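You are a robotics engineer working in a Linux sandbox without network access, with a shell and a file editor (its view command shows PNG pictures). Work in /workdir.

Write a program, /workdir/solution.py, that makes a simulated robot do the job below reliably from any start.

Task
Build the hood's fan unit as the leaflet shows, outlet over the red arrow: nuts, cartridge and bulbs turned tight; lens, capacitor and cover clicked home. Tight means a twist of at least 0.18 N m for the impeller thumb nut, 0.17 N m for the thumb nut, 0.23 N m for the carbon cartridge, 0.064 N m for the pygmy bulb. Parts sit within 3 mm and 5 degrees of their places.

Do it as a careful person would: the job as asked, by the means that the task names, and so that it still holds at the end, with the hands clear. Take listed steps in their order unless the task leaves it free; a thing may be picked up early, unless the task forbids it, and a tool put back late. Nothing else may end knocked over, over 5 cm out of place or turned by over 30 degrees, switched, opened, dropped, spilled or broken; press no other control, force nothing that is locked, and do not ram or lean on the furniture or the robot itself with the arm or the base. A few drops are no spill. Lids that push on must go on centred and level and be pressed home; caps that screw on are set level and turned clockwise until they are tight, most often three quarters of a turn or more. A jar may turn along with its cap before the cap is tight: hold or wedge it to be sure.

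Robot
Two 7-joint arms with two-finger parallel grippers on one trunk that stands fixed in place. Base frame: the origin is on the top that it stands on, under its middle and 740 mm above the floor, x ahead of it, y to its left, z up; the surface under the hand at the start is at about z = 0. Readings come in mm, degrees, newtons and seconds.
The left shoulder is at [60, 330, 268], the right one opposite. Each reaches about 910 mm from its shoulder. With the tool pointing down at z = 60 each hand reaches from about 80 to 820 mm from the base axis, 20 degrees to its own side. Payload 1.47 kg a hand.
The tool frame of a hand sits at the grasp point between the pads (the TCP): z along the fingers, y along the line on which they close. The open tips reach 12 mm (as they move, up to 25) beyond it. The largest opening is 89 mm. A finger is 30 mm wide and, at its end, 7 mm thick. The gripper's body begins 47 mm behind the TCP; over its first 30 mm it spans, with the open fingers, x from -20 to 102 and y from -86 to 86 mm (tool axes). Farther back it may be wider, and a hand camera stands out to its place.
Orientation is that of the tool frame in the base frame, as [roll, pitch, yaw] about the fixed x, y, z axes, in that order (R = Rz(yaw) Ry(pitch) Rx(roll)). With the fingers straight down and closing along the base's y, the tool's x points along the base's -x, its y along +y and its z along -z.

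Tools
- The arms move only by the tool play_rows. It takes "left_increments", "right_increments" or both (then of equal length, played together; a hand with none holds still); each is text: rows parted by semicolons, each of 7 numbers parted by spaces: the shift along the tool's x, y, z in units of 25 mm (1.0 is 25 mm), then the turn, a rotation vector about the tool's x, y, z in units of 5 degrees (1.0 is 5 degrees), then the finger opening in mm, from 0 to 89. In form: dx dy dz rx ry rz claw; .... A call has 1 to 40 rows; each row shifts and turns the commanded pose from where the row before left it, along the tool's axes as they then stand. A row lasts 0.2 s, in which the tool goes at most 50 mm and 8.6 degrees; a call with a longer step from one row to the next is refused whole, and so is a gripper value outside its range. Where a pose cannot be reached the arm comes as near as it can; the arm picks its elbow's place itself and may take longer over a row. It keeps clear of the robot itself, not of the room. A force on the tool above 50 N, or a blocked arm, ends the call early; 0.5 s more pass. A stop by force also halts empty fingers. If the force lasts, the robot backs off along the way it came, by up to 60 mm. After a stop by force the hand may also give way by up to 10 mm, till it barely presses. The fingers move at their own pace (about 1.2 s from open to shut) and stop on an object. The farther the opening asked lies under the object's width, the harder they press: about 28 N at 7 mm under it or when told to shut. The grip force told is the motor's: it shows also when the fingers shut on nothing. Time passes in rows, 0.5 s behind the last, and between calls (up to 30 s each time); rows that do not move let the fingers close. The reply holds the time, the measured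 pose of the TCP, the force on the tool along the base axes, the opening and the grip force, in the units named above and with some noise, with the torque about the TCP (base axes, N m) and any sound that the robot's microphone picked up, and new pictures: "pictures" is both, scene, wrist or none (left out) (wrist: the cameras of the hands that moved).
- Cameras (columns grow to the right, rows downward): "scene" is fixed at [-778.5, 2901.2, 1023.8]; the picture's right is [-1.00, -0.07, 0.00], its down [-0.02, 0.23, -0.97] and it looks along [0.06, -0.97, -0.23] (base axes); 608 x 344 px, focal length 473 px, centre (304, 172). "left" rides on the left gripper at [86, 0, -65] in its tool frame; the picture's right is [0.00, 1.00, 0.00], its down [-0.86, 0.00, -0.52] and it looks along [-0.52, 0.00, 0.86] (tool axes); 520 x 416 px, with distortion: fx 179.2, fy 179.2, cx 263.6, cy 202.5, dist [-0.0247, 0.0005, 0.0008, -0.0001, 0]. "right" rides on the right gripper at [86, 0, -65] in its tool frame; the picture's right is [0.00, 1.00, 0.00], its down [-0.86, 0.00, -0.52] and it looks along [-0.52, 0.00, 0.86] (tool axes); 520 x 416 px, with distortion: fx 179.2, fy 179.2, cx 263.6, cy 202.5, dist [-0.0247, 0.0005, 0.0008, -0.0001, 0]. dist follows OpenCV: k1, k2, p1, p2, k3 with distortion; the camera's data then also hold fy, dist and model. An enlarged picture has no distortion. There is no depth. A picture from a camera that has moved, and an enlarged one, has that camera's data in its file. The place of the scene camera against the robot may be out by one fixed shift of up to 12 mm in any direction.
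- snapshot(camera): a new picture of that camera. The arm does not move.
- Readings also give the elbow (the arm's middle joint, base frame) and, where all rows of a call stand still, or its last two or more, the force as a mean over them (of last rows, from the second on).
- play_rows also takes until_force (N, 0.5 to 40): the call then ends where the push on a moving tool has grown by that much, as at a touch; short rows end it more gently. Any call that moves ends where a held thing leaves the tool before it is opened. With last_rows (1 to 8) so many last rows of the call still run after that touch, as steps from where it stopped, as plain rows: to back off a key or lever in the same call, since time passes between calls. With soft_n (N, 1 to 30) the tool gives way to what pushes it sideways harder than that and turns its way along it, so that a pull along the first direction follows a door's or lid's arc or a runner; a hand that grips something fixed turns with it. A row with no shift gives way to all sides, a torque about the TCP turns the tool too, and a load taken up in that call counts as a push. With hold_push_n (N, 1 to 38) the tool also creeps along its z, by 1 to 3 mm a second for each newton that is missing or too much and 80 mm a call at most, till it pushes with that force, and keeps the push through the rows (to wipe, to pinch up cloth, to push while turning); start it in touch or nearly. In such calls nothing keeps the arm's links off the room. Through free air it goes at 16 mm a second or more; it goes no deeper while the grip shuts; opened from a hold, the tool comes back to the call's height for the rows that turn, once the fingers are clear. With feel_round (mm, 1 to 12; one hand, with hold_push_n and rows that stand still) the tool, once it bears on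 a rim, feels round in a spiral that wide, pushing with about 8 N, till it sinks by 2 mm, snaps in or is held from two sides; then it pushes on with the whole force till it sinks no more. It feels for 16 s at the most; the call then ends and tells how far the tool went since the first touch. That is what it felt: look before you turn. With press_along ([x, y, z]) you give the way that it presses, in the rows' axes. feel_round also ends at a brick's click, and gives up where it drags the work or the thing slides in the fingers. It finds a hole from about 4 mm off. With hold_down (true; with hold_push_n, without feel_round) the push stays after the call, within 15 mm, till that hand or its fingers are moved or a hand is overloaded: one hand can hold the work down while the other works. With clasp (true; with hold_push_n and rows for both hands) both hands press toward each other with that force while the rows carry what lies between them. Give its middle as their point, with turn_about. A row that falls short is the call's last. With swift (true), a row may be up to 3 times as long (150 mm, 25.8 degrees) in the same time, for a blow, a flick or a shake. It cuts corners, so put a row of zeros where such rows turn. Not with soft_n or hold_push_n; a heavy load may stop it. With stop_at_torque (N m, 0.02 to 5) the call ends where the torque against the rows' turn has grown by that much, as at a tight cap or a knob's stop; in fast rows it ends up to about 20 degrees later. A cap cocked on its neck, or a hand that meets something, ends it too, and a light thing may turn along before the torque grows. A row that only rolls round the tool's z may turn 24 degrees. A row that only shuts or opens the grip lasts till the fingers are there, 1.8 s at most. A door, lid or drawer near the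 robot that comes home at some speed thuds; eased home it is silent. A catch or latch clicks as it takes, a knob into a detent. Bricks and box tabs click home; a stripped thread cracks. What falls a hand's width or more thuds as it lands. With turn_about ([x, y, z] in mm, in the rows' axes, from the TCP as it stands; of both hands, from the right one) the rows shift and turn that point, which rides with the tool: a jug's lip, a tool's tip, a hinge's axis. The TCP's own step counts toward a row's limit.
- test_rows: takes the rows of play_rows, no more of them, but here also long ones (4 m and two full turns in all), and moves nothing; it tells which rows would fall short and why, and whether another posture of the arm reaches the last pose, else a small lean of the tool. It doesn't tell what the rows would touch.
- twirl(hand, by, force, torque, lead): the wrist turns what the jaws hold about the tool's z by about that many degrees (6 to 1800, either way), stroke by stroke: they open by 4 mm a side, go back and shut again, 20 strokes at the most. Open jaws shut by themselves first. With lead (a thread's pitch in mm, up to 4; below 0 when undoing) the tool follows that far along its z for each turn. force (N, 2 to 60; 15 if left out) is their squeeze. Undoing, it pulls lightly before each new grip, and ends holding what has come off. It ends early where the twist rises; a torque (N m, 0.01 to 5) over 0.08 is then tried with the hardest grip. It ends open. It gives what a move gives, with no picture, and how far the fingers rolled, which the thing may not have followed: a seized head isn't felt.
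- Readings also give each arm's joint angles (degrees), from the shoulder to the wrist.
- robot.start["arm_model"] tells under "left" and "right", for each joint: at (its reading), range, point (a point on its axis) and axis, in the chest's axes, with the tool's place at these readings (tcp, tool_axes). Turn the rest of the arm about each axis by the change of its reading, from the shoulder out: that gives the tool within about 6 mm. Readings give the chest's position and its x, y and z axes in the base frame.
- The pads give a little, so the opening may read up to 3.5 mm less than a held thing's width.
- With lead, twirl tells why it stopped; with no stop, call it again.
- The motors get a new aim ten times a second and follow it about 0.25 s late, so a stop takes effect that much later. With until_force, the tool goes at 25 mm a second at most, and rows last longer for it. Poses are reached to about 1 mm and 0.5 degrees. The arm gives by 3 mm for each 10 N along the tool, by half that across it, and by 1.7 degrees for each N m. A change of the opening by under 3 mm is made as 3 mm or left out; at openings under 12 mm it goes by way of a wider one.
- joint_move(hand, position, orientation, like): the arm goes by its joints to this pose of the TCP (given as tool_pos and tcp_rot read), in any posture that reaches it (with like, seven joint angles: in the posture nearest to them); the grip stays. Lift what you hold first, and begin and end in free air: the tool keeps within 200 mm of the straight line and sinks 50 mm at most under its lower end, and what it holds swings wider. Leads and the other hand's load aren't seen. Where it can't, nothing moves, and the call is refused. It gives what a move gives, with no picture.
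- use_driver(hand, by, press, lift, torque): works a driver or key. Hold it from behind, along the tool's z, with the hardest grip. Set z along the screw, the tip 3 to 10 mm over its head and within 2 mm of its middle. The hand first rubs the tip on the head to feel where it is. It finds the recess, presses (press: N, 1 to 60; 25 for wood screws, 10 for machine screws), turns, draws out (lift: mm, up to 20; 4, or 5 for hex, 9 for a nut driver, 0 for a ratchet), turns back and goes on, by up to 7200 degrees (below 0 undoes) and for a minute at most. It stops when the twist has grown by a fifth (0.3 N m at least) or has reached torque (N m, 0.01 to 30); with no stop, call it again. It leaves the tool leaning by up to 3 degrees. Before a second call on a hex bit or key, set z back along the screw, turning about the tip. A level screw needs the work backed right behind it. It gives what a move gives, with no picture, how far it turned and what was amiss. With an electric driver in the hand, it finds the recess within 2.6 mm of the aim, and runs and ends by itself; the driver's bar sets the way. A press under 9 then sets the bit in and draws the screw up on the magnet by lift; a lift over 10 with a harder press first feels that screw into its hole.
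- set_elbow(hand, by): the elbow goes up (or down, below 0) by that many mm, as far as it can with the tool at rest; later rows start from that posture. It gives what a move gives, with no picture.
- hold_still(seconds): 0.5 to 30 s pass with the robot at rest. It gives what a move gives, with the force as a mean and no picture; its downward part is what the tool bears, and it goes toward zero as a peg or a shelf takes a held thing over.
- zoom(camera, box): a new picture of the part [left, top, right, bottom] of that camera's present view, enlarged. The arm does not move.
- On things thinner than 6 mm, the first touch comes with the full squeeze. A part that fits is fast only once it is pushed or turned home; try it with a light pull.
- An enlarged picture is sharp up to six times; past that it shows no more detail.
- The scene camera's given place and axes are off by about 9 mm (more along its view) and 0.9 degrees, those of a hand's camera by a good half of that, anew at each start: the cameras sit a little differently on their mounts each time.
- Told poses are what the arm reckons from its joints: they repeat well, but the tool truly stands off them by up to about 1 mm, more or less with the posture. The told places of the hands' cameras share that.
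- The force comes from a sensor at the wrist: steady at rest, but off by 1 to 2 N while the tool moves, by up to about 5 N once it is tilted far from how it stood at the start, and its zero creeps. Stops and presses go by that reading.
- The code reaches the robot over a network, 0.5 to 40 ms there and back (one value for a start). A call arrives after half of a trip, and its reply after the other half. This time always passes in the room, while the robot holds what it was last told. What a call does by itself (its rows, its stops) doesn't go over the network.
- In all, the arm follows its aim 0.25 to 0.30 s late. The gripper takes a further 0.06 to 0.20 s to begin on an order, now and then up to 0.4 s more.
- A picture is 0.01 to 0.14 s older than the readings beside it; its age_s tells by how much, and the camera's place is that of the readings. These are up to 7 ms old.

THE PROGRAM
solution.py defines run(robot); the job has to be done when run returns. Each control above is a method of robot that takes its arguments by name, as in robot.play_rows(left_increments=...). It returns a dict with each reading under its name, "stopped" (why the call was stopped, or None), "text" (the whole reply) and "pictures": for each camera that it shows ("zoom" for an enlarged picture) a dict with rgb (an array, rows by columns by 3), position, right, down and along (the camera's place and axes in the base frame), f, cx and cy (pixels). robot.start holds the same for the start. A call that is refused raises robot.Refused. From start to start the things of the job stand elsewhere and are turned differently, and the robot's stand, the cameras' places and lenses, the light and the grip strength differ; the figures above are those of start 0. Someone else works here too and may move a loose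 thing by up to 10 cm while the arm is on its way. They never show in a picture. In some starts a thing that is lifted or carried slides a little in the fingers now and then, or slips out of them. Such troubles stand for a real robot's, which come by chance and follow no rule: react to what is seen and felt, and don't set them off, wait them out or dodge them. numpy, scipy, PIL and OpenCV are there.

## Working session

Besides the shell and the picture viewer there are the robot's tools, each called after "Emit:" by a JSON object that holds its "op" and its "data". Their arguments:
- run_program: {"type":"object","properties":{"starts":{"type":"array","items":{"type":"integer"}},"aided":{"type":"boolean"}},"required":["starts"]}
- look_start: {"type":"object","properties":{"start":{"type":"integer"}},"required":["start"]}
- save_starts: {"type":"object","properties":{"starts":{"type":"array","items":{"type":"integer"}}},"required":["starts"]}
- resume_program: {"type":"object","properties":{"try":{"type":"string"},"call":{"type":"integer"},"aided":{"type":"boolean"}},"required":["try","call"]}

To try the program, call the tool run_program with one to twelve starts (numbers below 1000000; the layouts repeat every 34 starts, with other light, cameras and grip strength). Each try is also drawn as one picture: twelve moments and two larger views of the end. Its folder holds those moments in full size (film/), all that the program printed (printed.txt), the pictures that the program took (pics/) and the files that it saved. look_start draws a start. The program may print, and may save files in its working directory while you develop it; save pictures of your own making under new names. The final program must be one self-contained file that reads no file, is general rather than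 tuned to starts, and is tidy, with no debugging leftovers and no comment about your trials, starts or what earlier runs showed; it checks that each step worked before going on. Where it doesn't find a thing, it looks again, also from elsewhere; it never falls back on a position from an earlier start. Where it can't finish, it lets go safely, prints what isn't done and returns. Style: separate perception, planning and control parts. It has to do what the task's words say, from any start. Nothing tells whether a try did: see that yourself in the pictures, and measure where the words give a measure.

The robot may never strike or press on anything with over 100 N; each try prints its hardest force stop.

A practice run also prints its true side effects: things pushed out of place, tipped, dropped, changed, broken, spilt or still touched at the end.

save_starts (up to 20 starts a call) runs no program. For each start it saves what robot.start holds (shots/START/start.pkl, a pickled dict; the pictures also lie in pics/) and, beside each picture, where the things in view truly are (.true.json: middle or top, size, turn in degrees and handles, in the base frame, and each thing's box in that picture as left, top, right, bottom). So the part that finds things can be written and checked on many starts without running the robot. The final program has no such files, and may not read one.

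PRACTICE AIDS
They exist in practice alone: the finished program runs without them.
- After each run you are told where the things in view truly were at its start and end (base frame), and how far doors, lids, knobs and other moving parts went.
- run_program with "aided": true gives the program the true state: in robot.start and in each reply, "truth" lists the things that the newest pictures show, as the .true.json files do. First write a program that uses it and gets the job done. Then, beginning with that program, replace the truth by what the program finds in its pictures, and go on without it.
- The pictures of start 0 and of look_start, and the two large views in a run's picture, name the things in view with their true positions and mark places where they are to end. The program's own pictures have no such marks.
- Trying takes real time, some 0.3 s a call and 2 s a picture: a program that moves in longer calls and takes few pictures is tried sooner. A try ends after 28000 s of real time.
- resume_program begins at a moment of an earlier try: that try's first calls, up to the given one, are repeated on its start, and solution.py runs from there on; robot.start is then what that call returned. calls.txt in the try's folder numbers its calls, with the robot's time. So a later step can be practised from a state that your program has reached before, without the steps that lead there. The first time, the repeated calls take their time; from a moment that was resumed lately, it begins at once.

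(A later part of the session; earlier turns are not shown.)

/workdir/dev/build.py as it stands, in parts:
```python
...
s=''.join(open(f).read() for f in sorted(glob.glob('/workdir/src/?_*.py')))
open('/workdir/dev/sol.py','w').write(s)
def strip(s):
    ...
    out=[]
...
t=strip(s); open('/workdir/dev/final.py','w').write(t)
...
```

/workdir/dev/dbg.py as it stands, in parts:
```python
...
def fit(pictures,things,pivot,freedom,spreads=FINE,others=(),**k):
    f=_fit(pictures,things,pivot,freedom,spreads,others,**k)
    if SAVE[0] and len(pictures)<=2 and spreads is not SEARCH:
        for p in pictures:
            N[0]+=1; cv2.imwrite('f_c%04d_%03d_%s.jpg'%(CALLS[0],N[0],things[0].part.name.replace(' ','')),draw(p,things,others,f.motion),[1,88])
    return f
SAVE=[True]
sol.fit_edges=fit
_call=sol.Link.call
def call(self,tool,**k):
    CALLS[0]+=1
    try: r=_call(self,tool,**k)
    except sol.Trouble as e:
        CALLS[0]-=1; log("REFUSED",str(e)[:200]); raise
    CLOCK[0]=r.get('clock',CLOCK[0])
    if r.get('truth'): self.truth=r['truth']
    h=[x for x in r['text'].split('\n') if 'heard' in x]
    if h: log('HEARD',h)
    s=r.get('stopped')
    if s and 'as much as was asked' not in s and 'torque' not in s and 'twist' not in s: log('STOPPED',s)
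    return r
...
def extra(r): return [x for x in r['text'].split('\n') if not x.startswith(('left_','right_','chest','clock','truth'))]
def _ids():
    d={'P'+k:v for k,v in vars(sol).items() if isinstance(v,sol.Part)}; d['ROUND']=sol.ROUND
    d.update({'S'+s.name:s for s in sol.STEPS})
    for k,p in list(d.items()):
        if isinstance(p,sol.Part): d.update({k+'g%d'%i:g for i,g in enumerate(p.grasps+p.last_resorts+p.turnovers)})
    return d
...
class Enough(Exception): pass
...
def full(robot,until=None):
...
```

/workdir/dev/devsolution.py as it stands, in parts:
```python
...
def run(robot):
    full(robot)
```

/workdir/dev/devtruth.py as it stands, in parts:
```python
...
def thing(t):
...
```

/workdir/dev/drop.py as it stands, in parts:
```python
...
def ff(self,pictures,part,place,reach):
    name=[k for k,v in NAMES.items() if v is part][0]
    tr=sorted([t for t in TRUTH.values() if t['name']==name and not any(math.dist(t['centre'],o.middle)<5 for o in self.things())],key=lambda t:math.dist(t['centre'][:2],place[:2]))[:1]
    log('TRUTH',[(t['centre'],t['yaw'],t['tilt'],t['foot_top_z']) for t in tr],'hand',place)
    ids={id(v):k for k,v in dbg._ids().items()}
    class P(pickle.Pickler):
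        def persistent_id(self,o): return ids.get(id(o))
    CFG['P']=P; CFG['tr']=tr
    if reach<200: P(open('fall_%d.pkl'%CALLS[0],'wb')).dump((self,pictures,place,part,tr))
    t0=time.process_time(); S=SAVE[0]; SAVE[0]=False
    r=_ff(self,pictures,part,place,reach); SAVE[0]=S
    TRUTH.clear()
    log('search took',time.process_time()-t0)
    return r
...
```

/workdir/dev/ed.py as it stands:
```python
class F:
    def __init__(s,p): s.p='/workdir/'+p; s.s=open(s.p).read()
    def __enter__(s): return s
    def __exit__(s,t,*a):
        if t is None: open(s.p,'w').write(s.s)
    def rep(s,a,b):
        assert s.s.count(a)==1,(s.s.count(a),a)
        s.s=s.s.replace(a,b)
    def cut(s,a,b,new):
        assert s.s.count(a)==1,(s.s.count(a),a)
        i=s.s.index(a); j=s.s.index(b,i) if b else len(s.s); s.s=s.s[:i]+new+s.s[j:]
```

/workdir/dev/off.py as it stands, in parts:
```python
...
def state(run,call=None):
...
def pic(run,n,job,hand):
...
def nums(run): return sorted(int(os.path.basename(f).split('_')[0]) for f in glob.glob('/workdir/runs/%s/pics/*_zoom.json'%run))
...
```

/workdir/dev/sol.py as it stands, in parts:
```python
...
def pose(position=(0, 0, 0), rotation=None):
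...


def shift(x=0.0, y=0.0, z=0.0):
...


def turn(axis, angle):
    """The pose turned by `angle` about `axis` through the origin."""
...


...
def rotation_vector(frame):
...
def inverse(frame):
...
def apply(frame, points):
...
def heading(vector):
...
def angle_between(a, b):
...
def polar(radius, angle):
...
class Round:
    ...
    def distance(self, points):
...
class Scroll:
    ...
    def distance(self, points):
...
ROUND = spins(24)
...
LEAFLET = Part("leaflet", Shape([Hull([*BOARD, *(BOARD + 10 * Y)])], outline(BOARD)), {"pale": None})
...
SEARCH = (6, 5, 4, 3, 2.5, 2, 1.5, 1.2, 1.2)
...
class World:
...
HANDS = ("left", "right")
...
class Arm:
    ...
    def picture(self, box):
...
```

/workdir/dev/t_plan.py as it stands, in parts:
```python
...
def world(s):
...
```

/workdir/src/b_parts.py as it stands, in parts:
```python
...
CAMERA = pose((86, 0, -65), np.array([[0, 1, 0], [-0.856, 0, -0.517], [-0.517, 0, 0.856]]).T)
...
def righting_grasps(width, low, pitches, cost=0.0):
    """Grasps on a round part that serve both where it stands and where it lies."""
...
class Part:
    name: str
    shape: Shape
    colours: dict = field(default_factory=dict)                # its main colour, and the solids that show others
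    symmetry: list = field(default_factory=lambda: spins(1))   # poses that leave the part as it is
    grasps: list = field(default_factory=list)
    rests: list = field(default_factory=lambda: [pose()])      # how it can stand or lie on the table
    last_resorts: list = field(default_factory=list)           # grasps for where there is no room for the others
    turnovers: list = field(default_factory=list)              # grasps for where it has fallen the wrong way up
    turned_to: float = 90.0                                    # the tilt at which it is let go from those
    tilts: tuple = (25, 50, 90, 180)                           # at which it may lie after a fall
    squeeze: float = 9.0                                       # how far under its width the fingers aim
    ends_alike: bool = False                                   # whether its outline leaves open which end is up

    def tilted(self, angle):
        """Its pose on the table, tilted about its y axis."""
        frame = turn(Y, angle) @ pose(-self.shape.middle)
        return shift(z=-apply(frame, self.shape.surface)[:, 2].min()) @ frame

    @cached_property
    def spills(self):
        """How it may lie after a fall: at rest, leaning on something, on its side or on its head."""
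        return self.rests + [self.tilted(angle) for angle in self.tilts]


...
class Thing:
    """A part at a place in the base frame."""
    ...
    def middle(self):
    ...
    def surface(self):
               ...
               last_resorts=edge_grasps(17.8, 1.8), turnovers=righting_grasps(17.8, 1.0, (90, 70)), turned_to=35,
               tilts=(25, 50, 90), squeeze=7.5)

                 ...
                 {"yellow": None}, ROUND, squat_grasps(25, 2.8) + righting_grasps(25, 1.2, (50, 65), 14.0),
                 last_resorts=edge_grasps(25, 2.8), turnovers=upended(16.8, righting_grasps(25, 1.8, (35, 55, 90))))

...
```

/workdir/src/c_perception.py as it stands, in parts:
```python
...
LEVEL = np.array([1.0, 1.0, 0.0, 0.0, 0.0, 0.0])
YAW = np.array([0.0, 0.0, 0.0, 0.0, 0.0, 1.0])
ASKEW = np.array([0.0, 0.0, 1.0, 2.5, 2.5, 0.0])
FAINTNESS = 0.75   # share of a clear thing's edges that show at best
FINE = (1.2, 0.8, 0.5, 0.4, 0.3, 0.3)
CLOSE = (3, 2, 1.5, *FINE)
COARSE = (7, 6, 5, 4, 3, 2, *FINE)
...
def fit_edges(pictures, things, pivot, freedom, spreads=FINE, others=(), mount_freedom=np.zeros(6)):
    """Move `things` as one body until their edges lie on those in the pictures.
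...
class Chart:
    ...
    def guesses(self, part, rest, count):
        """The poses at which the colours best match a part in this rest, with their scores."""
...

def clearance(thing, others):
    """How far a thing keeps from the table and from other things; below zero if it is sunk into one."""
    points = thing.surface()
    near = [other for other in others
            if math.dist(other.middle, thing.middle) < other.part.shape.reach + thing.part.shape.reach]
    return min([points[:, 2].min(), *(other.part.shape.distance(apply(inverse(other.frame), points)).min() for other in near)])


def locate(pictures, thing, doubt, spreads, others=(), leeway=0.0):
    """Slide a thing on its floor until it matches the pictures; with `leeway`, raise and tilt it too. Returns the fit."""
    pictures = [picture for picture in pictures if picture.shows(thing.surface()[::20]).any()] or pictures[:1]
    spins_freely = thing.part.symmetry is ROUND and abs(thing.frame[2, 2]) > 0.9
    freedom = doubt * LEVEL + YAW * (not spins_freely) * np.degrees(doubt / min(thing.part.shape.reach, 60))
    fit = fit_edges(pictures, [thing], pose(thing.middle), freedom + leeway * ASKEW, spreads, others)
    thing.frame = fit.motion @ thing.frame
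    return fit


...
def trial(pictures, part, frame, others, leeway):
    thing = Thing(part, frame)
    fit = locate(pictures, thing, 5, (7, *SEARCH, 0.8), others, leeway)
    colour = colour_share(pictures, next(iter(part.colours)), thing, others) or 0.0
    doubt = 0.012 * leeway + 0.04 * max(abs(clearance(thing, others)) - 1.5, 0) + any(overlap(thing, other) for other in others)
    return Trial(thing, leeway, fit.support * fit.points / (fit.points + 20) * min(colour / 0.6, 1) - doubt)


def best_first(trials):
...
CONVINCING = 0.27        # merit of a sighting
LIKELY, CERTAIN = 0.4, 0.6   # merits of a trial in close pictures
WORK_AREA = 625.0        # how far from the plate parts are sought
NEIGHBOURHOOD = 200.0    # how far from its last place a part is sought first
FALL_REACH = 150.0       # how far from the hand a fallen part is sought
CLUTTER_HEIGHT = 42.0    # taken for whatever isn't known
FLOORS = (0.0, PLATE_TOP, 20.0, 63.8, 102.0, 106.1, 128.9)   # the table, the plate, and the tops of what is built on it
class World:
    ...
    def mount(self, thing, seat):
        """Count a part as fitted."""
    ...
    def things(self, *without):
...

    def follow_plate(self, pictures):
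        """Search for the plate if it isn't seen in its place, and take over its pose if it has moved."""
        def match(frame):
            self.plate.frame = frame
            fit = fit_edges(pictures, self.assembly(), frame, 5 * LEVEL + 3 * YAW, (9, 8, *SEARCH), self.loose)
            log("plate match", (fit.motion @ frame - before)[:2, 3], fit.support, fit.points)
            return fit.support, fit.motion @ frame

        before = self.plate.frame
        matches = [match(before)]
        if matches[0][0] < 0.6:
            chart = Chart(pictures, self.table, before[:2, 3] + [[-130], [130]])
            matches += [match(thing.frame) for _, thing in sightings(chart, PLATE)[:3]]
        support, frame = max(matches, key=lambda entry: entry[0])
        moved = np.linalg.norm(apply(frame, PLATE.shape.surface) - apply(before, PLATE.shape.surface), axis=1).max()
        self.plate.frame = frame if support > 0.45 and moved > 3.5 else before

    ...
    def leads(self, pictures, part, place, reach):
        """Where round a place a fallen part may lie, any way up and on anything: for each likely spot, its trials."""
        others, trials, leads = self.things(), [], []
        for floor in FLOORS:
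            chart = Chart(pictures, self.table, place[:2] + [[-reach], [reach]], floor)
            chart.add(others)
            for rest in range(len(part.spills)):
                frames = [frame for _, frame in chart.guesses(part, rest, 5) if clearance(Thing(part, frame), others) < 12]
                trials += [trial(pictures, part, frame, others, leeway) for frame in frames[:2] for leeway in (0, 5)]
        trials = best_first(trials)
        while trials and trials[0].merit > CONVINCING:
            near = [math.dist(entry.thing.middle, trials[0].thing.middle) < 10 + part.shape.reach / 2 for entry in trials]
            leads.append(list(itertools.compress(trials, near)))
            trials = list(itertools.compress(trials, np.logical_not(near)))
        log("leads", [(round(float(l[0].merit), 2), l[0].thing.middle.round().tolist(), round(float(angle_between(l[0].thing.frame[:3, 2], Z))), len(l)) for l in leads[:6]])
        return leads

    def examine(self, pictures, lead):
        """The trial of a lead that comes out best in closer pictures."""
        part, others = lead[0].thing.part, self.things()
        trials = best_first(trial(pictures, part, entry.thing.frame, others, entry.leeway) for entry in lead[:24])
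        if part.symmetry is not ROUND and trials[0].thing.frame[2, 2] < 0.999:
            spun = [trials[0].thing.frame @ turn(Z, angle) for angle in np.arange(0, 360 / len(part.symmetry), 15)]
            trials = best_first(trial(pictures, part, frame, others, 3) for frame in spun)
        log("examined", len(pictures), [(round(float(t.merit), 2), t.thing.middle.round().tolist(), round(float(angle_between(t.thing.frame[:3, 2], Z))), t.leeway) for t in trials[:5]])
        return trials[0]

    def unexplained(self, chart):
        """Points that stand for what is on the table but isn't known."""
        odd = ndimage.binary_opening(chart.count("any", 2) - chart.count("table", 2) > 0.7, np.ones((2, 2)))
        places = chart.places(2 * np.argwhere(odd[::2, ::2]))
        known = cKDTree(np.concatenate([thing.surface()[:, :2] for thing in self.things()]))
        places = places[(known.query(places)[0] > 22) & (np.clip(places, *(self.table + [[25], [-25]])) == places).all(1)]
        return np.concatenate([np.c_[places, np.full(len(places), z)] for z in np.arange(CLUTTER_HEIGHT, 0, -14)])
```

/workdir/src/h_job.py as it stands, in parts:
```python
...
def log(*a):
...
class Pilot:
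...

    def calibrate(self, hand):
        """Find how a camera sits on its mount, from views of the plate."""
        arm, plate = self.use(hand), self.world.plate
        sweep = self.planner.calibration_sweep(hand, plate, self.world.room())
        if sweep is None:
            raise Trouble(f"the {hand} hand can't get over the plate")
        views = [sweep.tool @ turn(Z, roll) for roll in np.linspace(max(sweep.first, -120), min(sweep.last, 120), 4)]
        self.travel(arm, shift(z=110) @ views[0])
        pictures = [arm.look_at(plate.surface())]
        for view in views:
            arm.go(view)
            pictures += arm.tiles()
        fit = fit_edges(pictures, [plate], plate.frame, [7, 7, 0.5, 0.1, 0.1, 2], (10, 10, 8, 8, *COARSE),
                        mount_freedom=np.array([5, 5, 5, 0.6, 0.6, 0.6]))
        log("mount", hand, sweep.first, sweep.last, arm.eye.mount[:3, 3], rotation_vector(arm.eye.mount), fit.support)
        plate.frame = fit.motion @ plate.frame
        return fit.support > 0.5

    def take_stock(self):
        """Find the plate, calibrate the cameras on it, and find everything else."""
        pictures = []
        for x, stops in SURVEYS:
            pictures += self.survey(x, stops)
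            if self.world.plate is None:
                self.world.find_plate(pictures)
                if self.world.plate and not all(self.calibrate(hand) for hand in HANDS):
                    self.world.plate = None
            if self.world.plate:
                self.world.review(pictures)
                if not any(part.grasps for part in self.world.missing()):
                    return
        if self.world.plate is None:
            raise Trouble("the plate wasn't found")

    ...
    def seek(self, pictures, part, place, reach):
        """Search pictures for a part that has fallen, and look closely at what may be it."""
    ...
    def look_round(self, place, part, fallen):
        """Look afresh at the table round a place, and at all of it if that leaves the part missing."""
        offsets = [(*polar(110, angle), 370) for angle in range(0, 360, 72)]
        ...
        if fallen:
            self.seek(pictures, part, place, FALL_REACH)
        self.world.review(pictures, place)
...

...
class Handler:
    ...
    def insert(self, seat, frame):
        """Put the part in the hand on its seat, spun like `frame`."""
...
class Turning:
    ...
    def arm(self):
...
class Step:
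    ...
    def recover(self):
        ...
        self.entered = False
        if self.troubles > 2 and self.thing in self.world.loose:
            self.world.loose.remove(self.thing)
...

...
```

```bash
cd /workdir; cat > /tmp/e3.py <<'E'
import sys; sys.path.insert(0,'/workdir/dev')
from ed import F
with F('src/h_job.py') as f:
    f.rep('''    def calibrate(self, hand):
        """Find how a camera sits on its mount, from views of the plate."""''','''    def calibrate(self, hand, survey):
        """Find how a camera sits on its mount, from views of the plate."""''')
    f.cut('''        fit = fit_edges(pictures, [plate], plate.frame, [7, 7''','''    def take_stock''','''        return self.world.fit_mount(pictures, [picture for picture in survey if picture.eye is arm.eye])

''')
    f.rep("all(self.calibrate(hand) for","all(self.calibrate(hand, pictures) for")
    f.rep("if self.troubles > 2 and self.thing in","if self.troubles > 1 and self.thing in")
    f.rep("self.seek(pictures, part, place, FALL_REACH)","self.seek(pictures, part, place, NEIGHBOURHOOD + part.shape.reach)")
with F('src/c_perception.py') as f:
    f.rep('''    def follow_plate(self''','''    def fit_mount(self, close, distant):
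        """Fit a camera's mount and the plate to each other. Returns whether they fit well.

        The close pictures share one axis, so it takes the distant ones to tell how both are turned about it.
        """
        plate = self.plate
        for pictures, freedom, spreads in ((close + distant, [7, 7, 0.3, 0.1, 0.1, 3], (10, 10, 8, 8, *COARSE)),
                                           (close, [3, 3, 0.3, 0.1, 0.1, 0.02], CLOSE)):
            fit = fit_edges(pictures, [plate], plate.frame, freedom, spreads, mount_freedom=MOUNT_FREEDOM)
            plate.frame = fit.motion @ plate.frame
            log("mount", close[0].eye.mount[:3, 3], rotation_vector(close[0].eye.mount), fit.support, plate.frame[:3, 3], heading(plate.frame[:2, 0]))
        return fit.support > 0.5

    def follow_plate(self''')
    f.rep('''FAINTNESS = 0.75 ''','''MOUNT_FREEDOM = np.array([5.0, 5.0, 5.0, 0.6, 0.6, 0.6])
FAINTNESS = 0.75 ''')
    f.rep('''FALL_REACH = 150.0       # how far from the hand a fallen part is sought
''','')
    f.rep("LIKELY, CERTAIN = 0.4, 0.6 ","LIKELY, CERTAIN = 0.47, 0.62 ")
    f.cut('''def clearance(thing''','''def locate(pictures''','''def gaps(thing, others):
    """A thing's surface, and how far each point of it keeps from the table and from what else could bear it."""
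    points = thing.surface()
    near = [other for other in others if other.part is not LEAFLET
            and math.dist(other.middle, thing.middle) < other.part.shape.reach + thing.part.shape.reach]
    distances = [other.part.shape.distance(apply(inverse(other.frame), points)) for other in near]
    return points, np.min([points[:, 2], *distances], 0)


def unsteadiness(thing, others):
    """From 0 to 1: how unlikely a thing is to lie so, because it floats, is sunk into something or would topple."""
    points, gap = gaps(thing, others)
    footing = points[gap < max(gap.min(), 0) + 4, :2] - thing.middle[:2]
    overhang = -np.max(footing @ polar(1, np.arange(0, 360, 30)), 0).min()
    return min(0.04 * max(abs(gap.min()) - 1.5, 0) + np.clip(0.015 * (overhang - 3), 0, 0.2), 1)


''')
    f.rep("0.04 * max(abs(clearance(thing, others)) - 1.5, 0) +","unsteadiness(thing, others) +")
    f.rep('''                frames = [frame for _, frame in chart.guesses(part, rest, 5) if clearance(Thing(part, frame), others) < 12]
''','''                frames = [frame for _, frame in chart.guesses(part, rest, 6)]
                frames = [frame for frame in frames if unsteadiness(Thing(part, frame), others) < 0.45]
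''')
    f.cut('''    def examine(self''','''    def unexplained''','''    def examine(self, pictures, lead):
        """The best trial in closer pictures: of those in a lead and, if they leave doubt, of all ways to lie there."""
        def best(*starts):
            return best_first(trial(pictures, part, frame, others, leeway) for frame, leeway in starts)[0]

        part, others = lead[0].thing.part, self.things()
        found = best(*((entry.thing.frame, entry.leeway) for entry in lead[:16]))
        log("examined", len(pictures), found.merit, found.thing.middle, angle_between(found.thing.frame[:3, 2], Z), found.leeway)
        if found.merit < CERTAIN:
            frames = [turn(Z, yaw) @ spill for spill in part.spills for yaw in range(0, 360, 45)]
            frames = [pose(found.thing.middle - apply(frame, part.shape.middle)) @ frame for frame in frames]
            found = best((found.thing.frame, found.leeway), *((frame, 5) for frame in frames))
            log("examined anew", found.merit, found.thing.middle, angle_between(found.thing.frame[:3, 2], Z), found.leeway)
        if part.symmetry is not ROUND and found.leeway:
            found = best(*((found.thing.frame @ turn(Z, angle), 3) for angle in np.arange(0, 360 / len(part.symmetry), 15)))
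            log("examined spun", found.merit, found.thing.middle, angle_between(found.thing.frame[:3, 2], Z), found.leeway)
        return found

''')
E
python /tmp/e3.py && python dev/build.py; cd dev; cat > t_fall.py <<'E'
from off import *
import sys
def load(f):
    ids=dbg._ids()
    class U(pickle.Unpickler):
        def persistent_load(self,k): return ids[k]
    return U(open(f,'rb')).load()
if __name__=='__main__':
  for a in sys.argv[1:]:
    for f in sorted(glob.glob('/workdir/runs/'+a)):
        t0=time.time(); print(f.split('runs/')[1],end=' ')
        if 'exam' in f:
            W,pics,lead,tr=load(f); print(lead[0].thing.part.name,[(t['centre'],t['tilt']) for t in tr]); W.examine(pics,lead)
        else:
            W,pics,place,part,tr=load(f); print(part.name,[(t['centre'],t['tilt']) for t in tr],place.round()); W.leads(pics,part,place,NEIGHBOURHOOD+part.shape.reach)
        print('   %.0fs'%(time.time()-t0),flush=True)
E
(timeout 560 python t_fall.py 039_start15/fall_411.pkl 039_start16/fall_672.pkl 039_start9/fall_521.pkl 039_start16/fall_854.pkl 039_start14/fall_607.pkl 039_start14/fall_138.pkl 039_start16/fall_425.pkl > /tmp/a.txt 2>&1 &  timeout 560 python t_fall.py 039_start15/exam_{424,437,524,613}.pkl 039_start16/exam_{685,700,713,773}.pkl > /tmp/b.txt 2>&1; wait); cat /tmp/a.txt /tmp/b.txt | cut -c1-220
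```

```text
039_start15/fall_411.pkl motor [([276.0, 81.0, 30.0], 0)] [348. -91. 170.]
[0 0] leads [(0.82, [263.0, 85.0, 30.0], 0, 19)]
   29s
039_start16/fall_672.pkl motor [([198.0, 84.0, 37.0], 26)] [309.  57.  94.]
[0 0] leads [(0.43, [187.0, 98.0, 30.0], 0, 22), (0.35, [352.0, -123.0, 61.0], 78, 16)]
   26s
039_start9/fall_521.pkl motor [([128.0, 87.0, 27.0], 131)] [292.  53. 169.]
[0 0] leads [(0.32, [378.0, -156.0, 114.0], 50, 25)]
   30s
039_start16/fall_854.pkl impeller [([341.0, 186.0, 24.0], 7)] [337. 129. 160.]
[0 0] leads [(0.61, [341.0, 186.0, 26.0], 7, 28), (0.3, [297.0, -71.0, 67.0], 90, 17)]
   33s
039_start14/fall_607.pkl impeller [([250.0, 426.0, 38.0], 9)] [325. 384. 171.]
[0 0] leads [(0.9, [250.0, 427.0, 39.0], 8, 42)]
   30s
039_start14/fall_138.pkl grommet [([186.0, 637.0, 9.0], 90)] [369. 445. 135.]
[0 0] leads [(0.83, [185.0, 638.0, 9.0], 90, 26), (0.63, [255.0, 560.0, 8.0], 2, 3), (0.41, [271.0, 641.0, 16.0], 0, 4)]
   5s
039_start16/fall_425.pkl grommet [([231.0, -51.0, 21.0], 90)] [294.  35.  75.]
[0 0] leads [(0.56, [402.0, 35.0, 28.0], 25, 10), (0.51, [230.0, -49.0, 21.0], 90, 22)]
   7s
039_start15/exam_424.pkl motor [([276.0, 81.0, 30.0], 0)]
[0 0] examined 3 0.275 [ 368.16 -156.63   50.  ] 0.0 0
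[0 0] examined anew 0.273 [ 368.16 -156.63   50.  ] 0.0 0
   9s
039_start15/exam_437.pkl motor [([276.0, 81.0, 30.0], 0)]
[0 0] examined 3 0.265 [277.21  69.09  44.06] 25.0 0
[0 0] examined anew 0.349 [275.61  79.48  39.51] 8.473 5
[0 0] examined spun 0.698 [276.28  81.16  32.41] 0.878 3
   11s
039_start15/exam_524.pkl motor [([276.0, 81.0, 30.0], 0)]
[0 0] examined 3 0.649 [260.87  85.72  33.97] 1.178 5
[0 0] examined spun 0.673 [260.88  85.72  33.94] 1.14 3
   4s
039_start15/exam_613.pkl impeller [([311.0, -52.0, 29.0], 12)]
[0 0] examined 3 0.717 [310.49 -51.76  29.36] 12.226 5
   3s
039_start16/exam_685.pkl motor [([198.0, 84.0, 37.0], 26)]
[0 0] examined 3 0.048 [354.87 -96.45  93.8 ] 0.0 0
[0 0] examined anew 0.035 [356.66 -98.44  93.8 ] 0.0 0
   10s
039_start16/exam_700.pkl motor [([198.0, 84.0, 37.0], 26)]
[0 0] examined 3 0.366 [204.46  99.75  30.  ] 0.0 0
[0 0] examined anew 0.414 [206.35  98.95  41.86] 11.851 5
[0 0] examined spun 0.815 [199.    99.96  39.45] 25.18 3
   11s
039_start16/exam_713.pkl motor [([198.0, 84.0, 37.0], 26)]
[0 0] examined 3 0.301 [223.39  84.57  42.  ] 180.0 0
[0 0] examined anew 0.319 [221.02  84.77  42.  ] 180.0 0
   10s
039_start16/exam_773.pkl motor [([198.0, 84.0, 37.0], 26)]
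[0 0] examined 3 0.482 [201.43 101.02  37.23] 23.527 5
[0 0] examined anew 0.531 [196.25  99.76  38.93] 17.496 5
[0 0] examined spun 0.729 [198.47  84.26  37.2 ] 24.785 3
   10s
```

```bash
cd /workdir; cat > /tmp/e4.py <<'E'
import sys; sys.path.insert(0,'/workdir/dev')
from ed import F
with F('src/b_parts.py') as f:
    f.rep("tilts: tuple = (25, 50, 90, 180)     ","tilts: tuple = (25, 50, 90)          ")
    f.rep("               tilts=(25, 50, 90), squeeze=7.5)","               squeeze=7.5)")
    f.rep("righting_grasps(25, 1.8, (35, 55, 90))))","righting_grasps(25, 1.8, (35, 55, 90))),\n                 tilts=(25, 50, 90, 180))")
with F('dev/dbg.py') as f:
    f.rep("    CALLS[0]+=1\n    try: r=_call","    if CALLS[0]>CAP[0]: raise Enough()\n    CALLS[0]+=1\n    try: r=_call")
    f.rep("SAVE=[True]\n","SAVE=[True]; CAP=[1750]\n")
    f.rep("len(pictures)<=2 and spreads is not SEARCH","len(pictures)<=2 and spreads is not SEARCH and len(spreads)!=11")
    f.rep("def _ids():",'''_leads=sol.World.leads; _examine=sol.World.examine
def dump(name,obj):
    ids={id(v):k for k,v in _ids().items()}
    class P(pickle.Pickler):
        def persistent_id(self,o): return ids.get(id(o))
    P(open('%s_%d.pkl'%(name,CALLS[0]),'wb')).dump(obj)
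def keep_falls():
    def leads(self,pictures,part,place,reach):
        if reach<400: dump('fall',(self,pictures,place,part,[]))
        return _leads(self,pictures,part,place,reach)
    def examine(self,pictures,lead):
        dump('exam',(self,pictures,lead,[])); return _examine(self,pictures,lead)
    sol.World.leads=leads; sol.World.examine=examine
def _ids():''')
with F('dev/devsolution.py') as f:
    f.rep("    full(robot)","    keep_falls(); full(robot)")
with F('dev/drop.py') as f:
    f.rep("reach<200","reach<400")
E
python /tmp/e4.py && python dev/build.py; cp dev/devsolution.py solution.py; df -h /workdir | tail -1; cd dev; cat > t_m.py <<'E'
from off import *
import sys,re
for run in sys.argv[1:]:
    job=state(run,sorted(int(re.findall(r'(\d+).pkl',f)[0]) for f in glob.glob('/workdir/runs/%s/state_*.pkl'%run))[0])
    N=nums(run); H=['right']*12+['left']*16+['left']*17+['right']*17
    job.world.plate.frame=shift(4,-3)@job.world.plate.frame@turn(Z,1.5)
    for hand in HANDS:
        P=[pic(run,n,job,hand) for n,h in zip(N[:62],H) if h==hand]
        eye=job.pilot.arms[hand].eye; m0=eye.mount.copy(); eye.mount=pose()
        job.world.fit_mount(P[-17:],P[:-17])
        print(run,hand,'tcp',apply(CAMERA@eye.mount@inverse(m0)@inverse(CAMERA),[0,0,20])-[0,0,20])
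E
timeout 200 python t_m.py 039_start16 038_start159 034_start113
```

```text
/dev/vda        252G  7.8G   74G  10% /
[124 0] mount [-6.73  0.49 -1.18] [-0.07  0.06  0.1 ] 0.913 [343.1  -10.18   0.04] -90.025
[124 0] mount [-6.69  0.5  -1.18] [-0.06  0.05  0.1 ] 0.888 [343.1  -10.18   0.05] -90.026
039_start16 left tcp [ 0.   -0.02 -0.05]
[124 0] mount [-4.23  2.23 -7.56] [-0.41 -0.5   0.09] 0.9 [344.67  -9.94   0.81] -89.955
[124 0] mount [-4.24  2.64 -7.49] [-0.32 -0.5   0.09] 0.884 [344.66  -9.91   0.82] -89.955
039_start16 right tcp [ 0.   -0.01 -0.84]
[116 0] mount [-3.31 -1.79 10.32] [ 0.2  -0.1  -0.38] 0.936 [293.15 243.28   0.13] -86.889
[116 0] mount [-3.26 -1.73 10.34] [ 0.22 -0.12 -0.38] 0.913 [293.15 243.28   0.09] -86.889
038_start159 left tcp [ 0.  -0.  -0.1]
[116 0] mount [-2.63  1.33 -3.95] [ 0.06 -0.32 -0.68] 0.876 [291.39 243.92  -0.83] -86.993
[116 0] mount [-2.57  0.85 -3.97] [-0.05 -0.33 -0.67] 0.874 [291.4  243.91  -0.87] -86.993
038_start159 right tcp [-0.01  0.01  0.67]
[90 0] mount [-5.22  3.42 -4.65] [0.25 0.31 0.09] 0.916 [ 321.95 -228.17   -0.19] -94.836
[90 0] mount [-5.21  3.34 -4.69] [0.23 0.31 0.08] 0.907 [ 321.95 -228.17   -0.15] -94.836
034_start113 left tcp [0.01 0.01 0.19]
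[90 0] mount [-2.9   0.56 -3.09] [-0.08 -0.1   0.08] 0.904 [ 322.87 -228.79    0.88] -94.921
[90 0] mount [-3.06  0.98 -3.13] [ 0.01 -0.05  0.1 ] 0.902 [ 322.87 -228.76    0.9 ] -94.921
034_start113 right tcp [ 0.    0.   -0.82]
```

```bash
cd /workdir; python - <<'E'
import sys; sys.path.insert(0,'/workdir/dev')
from ed import F
with F('src/c_perception.py') as f:
    f.rep("[7, 7, 0.3, 0.1, 0.1, 3]","7 * LEVEL + 3 * YAW")
    f.rep("[3, 3, 0.3, 0.1, 0.1, 0.02]","[3, 3, 0, 0.1, 0.1, 0]")
E
python dev/build.py; cd dev; timeout 200 python t_m.py 039_start16 038_start159 034_start113 | grep tcp
```

```text
039_start16 left tcp [-0.   -0.02  0.03]
039_start16 right tcp [ 0.   -0.01  0.01]
038_start159 left tcp [0.01 0.   0.15]
038_start159 right tcp [-0.    0.01 -0.04]
034_start113 left tcp [ 0.01  0.01 -0.05]
034_start113 right tcp [ 0.    0.01 -0.01]
```

Emit:
{"op": "run_program", "data": {"starts": [188,189,190,191,192,195,196,197,198,199]}}

```text
start 188: the program ran to its end; ended at 1337 s after 833 calls; force stops 0; side effects: none; picture: runs/040_start188/film.png
truly, at the start (base frame, mm): fan plate middle [236.0, 31.0, 60.0], turned 179.0 degrees; rubber grommet middle [183.0, 247.0, 5.0], turned 120.0 degrees; rubber grommet middle [404.0, 465.0, 5.0], turned 0.0 degrees; rubber grommet middle [299.0, -134.0, 5.0], turned -47.0 degrees; fan motor middle [323.0, 215.0, 30.0], turned -90.0 degrees; impeller middle [295.0, 396.0, 18.0], turned -157.0 degrees; fan housing middle [474.0, 275.0, 45.0], turned -90.0 degrees; fan guard middle [288.0, -282.0, 11.0], turned -92.0 degrees; impeller thumb nut middle [491.0, 410.0, 14.0], turned 117.0 degrees; thumb nut middle [445.0, -364.0, 9.0], turned -102.0 degrees; thumb nut middle [68.0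, -203.0, 9.0], turned 41.0 degrees; carbon cartridge middle [559.0, -345.0, 20.0], turned -35.0 degrees; pygmy bulb middle [508.0, -105.0, 13.0], turned -80.0 degrees; pygmy bulb middle [427.0, -253.0, 13.0], turned -152.0 degrees; lamp lens middle [109.0, -495.0, 25.0], turned -52.0 degrees; capacitor middle [537.0, -466.0, 12.0], turned 167.0 degrees
truly, at the end (base frame, mm): fan plate middle [236.0, 31.0, 60.0], turned 179.0 degrees; rubber grommet middle [311.0, 19.0, 17.0], turned -47.0 degrees; rubber grommet middle [249.0, 21.0, 17.0], turned -4.0 degrees; rubber grommet middle [279.0, -35.0, 17.0], turned 127.0 degrees; fan motor middle [272.0, 7.0, 51.0], turned 57.0 degrees; impeller middle [280.0, 2.0, 78.0], turned -67.0 degrees; fan housing middle [281.0, -5.0, 57.0], turned 179.0 degrees; fan guard middle [281.0, 2.0, 113.0], turned -1.0 degrees; thumb nut middle [191.0, 4.0, 115.0], turned -172.0 degrees; thumb nut middle [369.0, 0.0, 115.0], turned -116.0 degrees; carbon cartridge middle [281.0, 2.0, 126.0], turned -91.0 degrees; pygmy bulb middle [124.0, 40.0, 51.0], turned -119.0 degrees; pygmy bulb middle [122.0, -30.0, 51.0], turned 99.0 degrees; lamp lens middle [123.0, 5.0, 50.0], turned -1.0 degrees; capacitor middle [208.0, 122.0, 38.0], turned 89.0 degrees; terminal cover middle [328.0, 119.0, 23.0], turned -2.0 degrees
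ose is now the measured one
[718 1136] pushed 8 [ 0.57 -2.79 -1.16] [-1.9 -1.6  6.2]
[727 1150] HEARD ['heard: snap']
[727 1150] pressed 30.0 [-0.09  0.43 -0.29] [-0.1 -0.2  0.5] True
[731 1153] on guide 0 [-0.03 -1.2  -1.74] 0.906 149
[731 1153] fitted cover True True [-0.03 -1.2  -1.74]
[731 1153] #### SAVED before capacitor real 2335 cpu 84 mem 353
[734 1157] confirm capacitor [-0.16 -0.64] 0.822 146 0.035
[734 1157] ends capacitor [np.float32(-0.04822111), np.float32(1.2837853)] 1.0
[734 1157] == capacitor right 5 4.476 2.052 True
[737 1163] confirm capacitor [-0.58  0.46] 0.796 108 0.0
[740 1167] confirm capacitor [ 0.   -0.06] 0.835 109 0.017
[742 1171] gripped [-0.66  0.58 -0.56] 24.8 24.8 26.7 [ 0.1 -0.4 -0.5]
[743 1171] confirm capacitor [-0.04  0.19] 0.818 66 0.0
[747 1181] in hand [ 0.06  0.01 -0.97] [-0.13 -1.19  0.1 ] 0.879 66
[748 1181] plate [0.26 0.12 0.38] [ 0.    0.   -0.13] 0.933 1868
[751 1186] pushed 3 [-0.08  0.5   2.51] [ 0.5 -0.7 -0.3]
[759 1199] HEARD ['heard: snap']
[759 1199] pressed 30.0 [-0.87  0.68 -0.37] [-0.6 -0.1 -1. ] True
[763 1202] on guide 0 [ 0.13  0.24 -0.05] 0.949 99
[763 1202] fitted capacitor True True [ 0.13  0.24 -0.05]
[763 1202] #### SAVED before lens real 2396 cpu 89 mem 353
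[763 1202] no glide True
[769 1211] confirm lens [0.15 1.18] 0.972 676 0.0
[769 1211] ends lens [np.float32(0.38288784), np.float32(0.57645464)] 1.0
[769 1211] == lens right 19 1.053 1.09 False
[772 1240] confirm lens [ 0.68 -0.18] 0.95 672 0.0
[775 1244] confirm lens [4.73 2.  ] 0.991 514 0.0
[778 1249] gripped [-0.32  0.57 -0.39] 76.0 76 24.3 [-0.4  0.   0.3]
[779 1249] confirm lens [2.66 0.76] 0.568 399 0.0
[784 1261] in hand [0.89 0.45 0.29] [-0.38  0.23 -0.29] 0.739 395
[788 1267] set down -5.217
[791 1270] == lens left 11 3.333 3.006 True
[794 1277] no glide True
[798 1286] confirm lens [ 0.46 -1.98] 0.65 449 0.0
[800 1290] confirm lens [-0.2   0.05] 0.579 504 0.0
[802 1294] gripped [ 0.67 -0.14  0.04] 50.0 50 27.1 [-0.3  0.  -0.2]
[803 1294] confirm lens [-0.2   0.37] 0.567 487 0.0
[807 1301] in hand [-1.17 -0.42 -0.05] [0.1  0.32 0.21] 0.881 486
[808 1301] plate [-1.73  0.31  0.34] [ 0.    0.   -0.24] 0.806 2531
[811 1311] pushed 3 [-0.02  0.69  0.76] [-0.6  0.1  0.4]
[820 1325] HEARD ['heard: snap']
[820 1325] pressed 30.0 [ 0.62  0.5  -2.  ] [-0.4 -0.2 -0.4] True
[824 1328] on guide 0 [-0.3   0.91 -1.27] 1.083 325
[824 1328] fitted lens True True [-0.3   0.91 -1.27]
The fan unit is built.
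[827 1337] END real 2595 cpu 121 mem 353

start 189: the program ran to its end; ended at 943 s after 596 calls; force stops 0; side effects: none; picture: runs/040_start189/film.png
truly, at the start (base frame, mm): fan plate middle [329.0, 115.0, 60.0], turned -88.0 degrees; rubber grommet middle [164.0, 155.0, 5.0], turned -27.0 degrees; fan motor middle [255.0, 333.0, 30.0], turned -167.0 degrees; impeller middle [167.0, 493.0, 18.0], turned -104.0 degrees; fan housing middle [540.0, 421.0, 45.0], turned 26.0 degrees; fan guard middle [270.0, -176.0, 11.0], turned -90.0 degrees; impeller thumb nut middle [426.0, 633.0, 14.0], turned -104.0 degrees; carbon cartridge middle [484.0, -155.0, 20.0], turned -90.0 degrees; pygmy bulb middle [311.0, 447.0, 13.0], turned 150.0 degrees; pygmy bulb middle [524.0, 86.0, 13.0], turned -179.0 degrees; lamp lens middle [520.0, -291.0, 25.0], turned -113.0 degrees; capacitor middle [505.0, -48.0, 12.0], turned 111.0 degrees; terminal cover middle [522.0, 16.0, 11.0], turned 179.0 degrees; leaflet middle [673.0, 70.0, 133.0], turned -90.0 degrees; bulb holder middle [521.0, 180.0, 10.0], turned -90.0 degrees
truly, at the end (base frame, mm): fan plate middle [329.0, 115.0, 60.0], turned -88.0 degrees; rubber grommet middle [390.0, 162.0, 17.0], turned 108.0 degrees; rubber grommet middle [92.0, 248.0, 5.0], turned -81.0 degrees; fan motor middle [255.0, 333.0, 30.0], turned -167.0 degrees; impeller middle [167.0, 493.0, 18.0], turned -104.0 degrees; fan housing middle [540.0, 421.0, 45.0], turned 26.0 degrees; fan guard middle [270.0, -176.0, 11.0], turned -90.0 degrees; impeller thumb nut middle [426.0, 633.0, 14.0], turned -104.0 degrees; thumb nut middle [190.0, -403.0, 9.0], turned 50.0 degrees; thumb nut middle [242.0, -349.0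, 9.0], turned -115.0 degrees; carbon cartridge middle [484.0, -155.0, 20.0], turned -90.0 degrees; pygmy bulb middle [311.0, 447.0, 13.0], turned 150.0 degrees; pygmy bulb middle [524.0, 86.0, 13.0], turned -179.0 degrees; lamp lens middle [520.0, -291.0, 25.0], turned -113.0 degrees; capacitor middle [505.0, -48.0, 12.0], turned 111.0 degrees; terminal cover middle [522.0, 16.0, 11.0], turned 179.0 degrees
ed 3 0.923 [ 92.3 247.8   4.5] 0.0 0
[459 734] confirm motor [ 0.31 -0.11] 0.951 716 0.049
[459 734] confirm grommet [-1.24 -0.01] 0.995 219 0.01
[459 734] sighted []
[459 734] sighted []
[459 734] sighted []
grommet 3: there is no way to take the grommet
[461 742] REFUSED joint_move was refused: it found no way there; nothing moved
[463 750] no glide True
[482 770] leads [(0.91, [91.0, 248.0, 5.0], 0, 30)]
[483 782] no glide True
[483 782] REFUSED joint_move was refused: it found no way there; nothing moved
[489 793] test_rows (row 9: the arm would meet the other arm; short by 10.0 mm and 5.0 degrees; another posture of the arm reaches the last pose)
[489 793] no glide False
[498 803] examined 3 0.923 [ 92.4  247.76   4.5 ] 0.0 0
[498 803] confirm motor [-0.15  0.13] 0.934 717 0.06
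[498 803] confirm grommet [-1.33  0.09] 1.0 219 0.02
[498 803] sighted []
[498 803] sighted []
[498 803] sighted []
grommet 3: there is no way to take the grommet
[500 810] REFUSED joint_move was refused: it found no way there; nothing moved
[502 817] no glide True
[521 838] leads [(0.9, [91.0, 248.0, 5.0], 0, 28)]
[522 850] no glide True
[522 850] REFUSED joint_move was refused: it found no way there; nothing moved
[533 870] examined 3 0.927 [ 92.32 247.76   4.5 ] 0.0 0
[533 870] confirm motor [-0.03 -0.05] 0.954 713 0.045
[533 870] confirm grommet [-1.46  0.12] 0.986 219 0.02
[533 870] sighted []
[533 870] sighted []
[533 870] sighted []
grommet 3: there is no way to take the grommet
[535 876] REFUSED joint_move was refused: it found no way there; nothing moved
[537 884] no glide True
[556 898] leads [(0.9, [91.0, 248.0, 5.0], 0, 30)]
[557 911] no glide True
[557 911] REFUSED joint_move was refused: it found no way there; nothing moved
[563 920] test_rows (row 9: the arm would meet the other arm; short by 11.0 mm and 6.0 degrees; another posture of the arm reaches the last pose)
[563 920] no glide False
[572 929] examined 3 0.927 [ 92.34 247.69   4.5 ] 0.0 0
[572 929] confirm motor [-0.04  0.12] 0.954 713 0.052
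[572 929] confirm grommet [-1.18  0.25] 0.995 219 0.025
[572 929] sighted []
[572 929] sighted []
[572 929] sighted []
grommet 3: there is no way to take the grommet
Giving up: the grommet 3 couldn't be fitted
[574 936] REFUSED joint_move was refused: it found no way there; nothing moved
Not done: grommet 3, motor, impeller, impeller nut, housing, guard, thumb nut 1, thumb nut 2, cartridge, bulb 1, bulb 2, cover, capacitor, lens
[576 943] END real 1453 cpu 196 mem 364

start 190: the program ran to its end; ended at 1512 s after 935 calls; force stops 0; side effects: none; picture: runs/040_start190/film.png
truly, at the start (base frame, mm): fan plate middle [337.0, 192.0, 60.0], turned -89.0 degrees; rubber grommet middle [221.0, 380.0, 5.0], turned -1.0 degrees; rubber grommet middle [150.0, 112.0, 5.0], turned -71.0 degrees; rubber grommet middle [141.0, 246.0, 5.0], turned -18.0 degrees; fan motor middle [134.0, 481.0, 30.0], turned 82.0 degrees; impeller middle [238.0, 641.0, 18.0], turned -130.0 degrees; fan housing middle [560.0, 540.0, 45.0], turned -23.0 degrees; fan guard middle [273.0, -85.0, 11.0], turned -87.0 degrees; impeller thumb nut middle [385.0, 639.0, 14.0], turned 48.0 degrees; thumb nut middle [105.0, -119.0, 9.0], turned -92.0 degrees; thumb nut middle [213.0, -217.0, 9.0], turned -176.0 degrees; carbon cartridge middle [478.0, -49.0, 20.0], turned -98.0 degrees; pygmy bulb middle [509.0, 350.0, 33.0], turned -72.0 degrees; pygmy bulb middle [509.0, 186.0, 13.0], turned 118.0 degrees; lamp lens middle [405.0, -264.0, 25.0], turned -122.0 degrees; capacitor middle [615.0, -106.0, 12.0], turned 89.0 degrees
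truly, at the end (base frame, mm): fan plate middle [337.0, 192.0, 60.0], turned -89.0 degrees; rubber grommet middle [400.0, 238.0, 17.0], turned 175.0 degrees; rubber grommet middle [346.0, 205.0, 17.0], turned -146.0 degrees; rubber grommet middle [345.0, 268.0, 17.0], turned -15.0 degrees; fan motor middle [359.0, 245.0, 51.0], turned 30.0 degrees; impeller middle [364.0, 237.0, 78.0], turned 143.0 degrees; fan housing middle [371.0, 237.0, 57.0], turned -88.0 degrees; fan guard middle [365.0, 237.0, 113.0], turned -89.0 degrees; impeller thumb nut middle [364.0, 237.0, 82.0], turned -134.0 degrees; thumb nut middle [362.0, 326.0, 115.0], turned -30.0 degrees; thumb nut middle [366.0, 148.0, 115.0], turned 35.0 degrees; carbon cartridge middle [365.0, 237.0, 126.0], turned 1.0 degrees; pygmy bulb middle [403.0, 81.0, 51.0], turned -14.0 degrees; pygmy bulb middle [333.0, 79.0, 51.0], turned 124.0 degrees; lamp lens middle [368.0, 80.0, 50.0], turned 91.0 degrees; capacitor middle [248.0, 159.0, 38.0], turned -93.0 degrees
 27.9 [1.1 0.9 2.5]
[838 1329] confirm capacitor [ 0.3 -1.5] 0.759 83 0.043
[842 1336] in hand [0.25 0.33 0.54] [-1.03  1.92  0.03] 0.886 88
[843 1336] plate [-0.97 -1.1   0.39] [ 0.   -0.   -0.04] 0.941 1245
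[846 1341] pushed 3 [ 0.44 -0.43 12.96] [ 1.1 -1.9  0.9]
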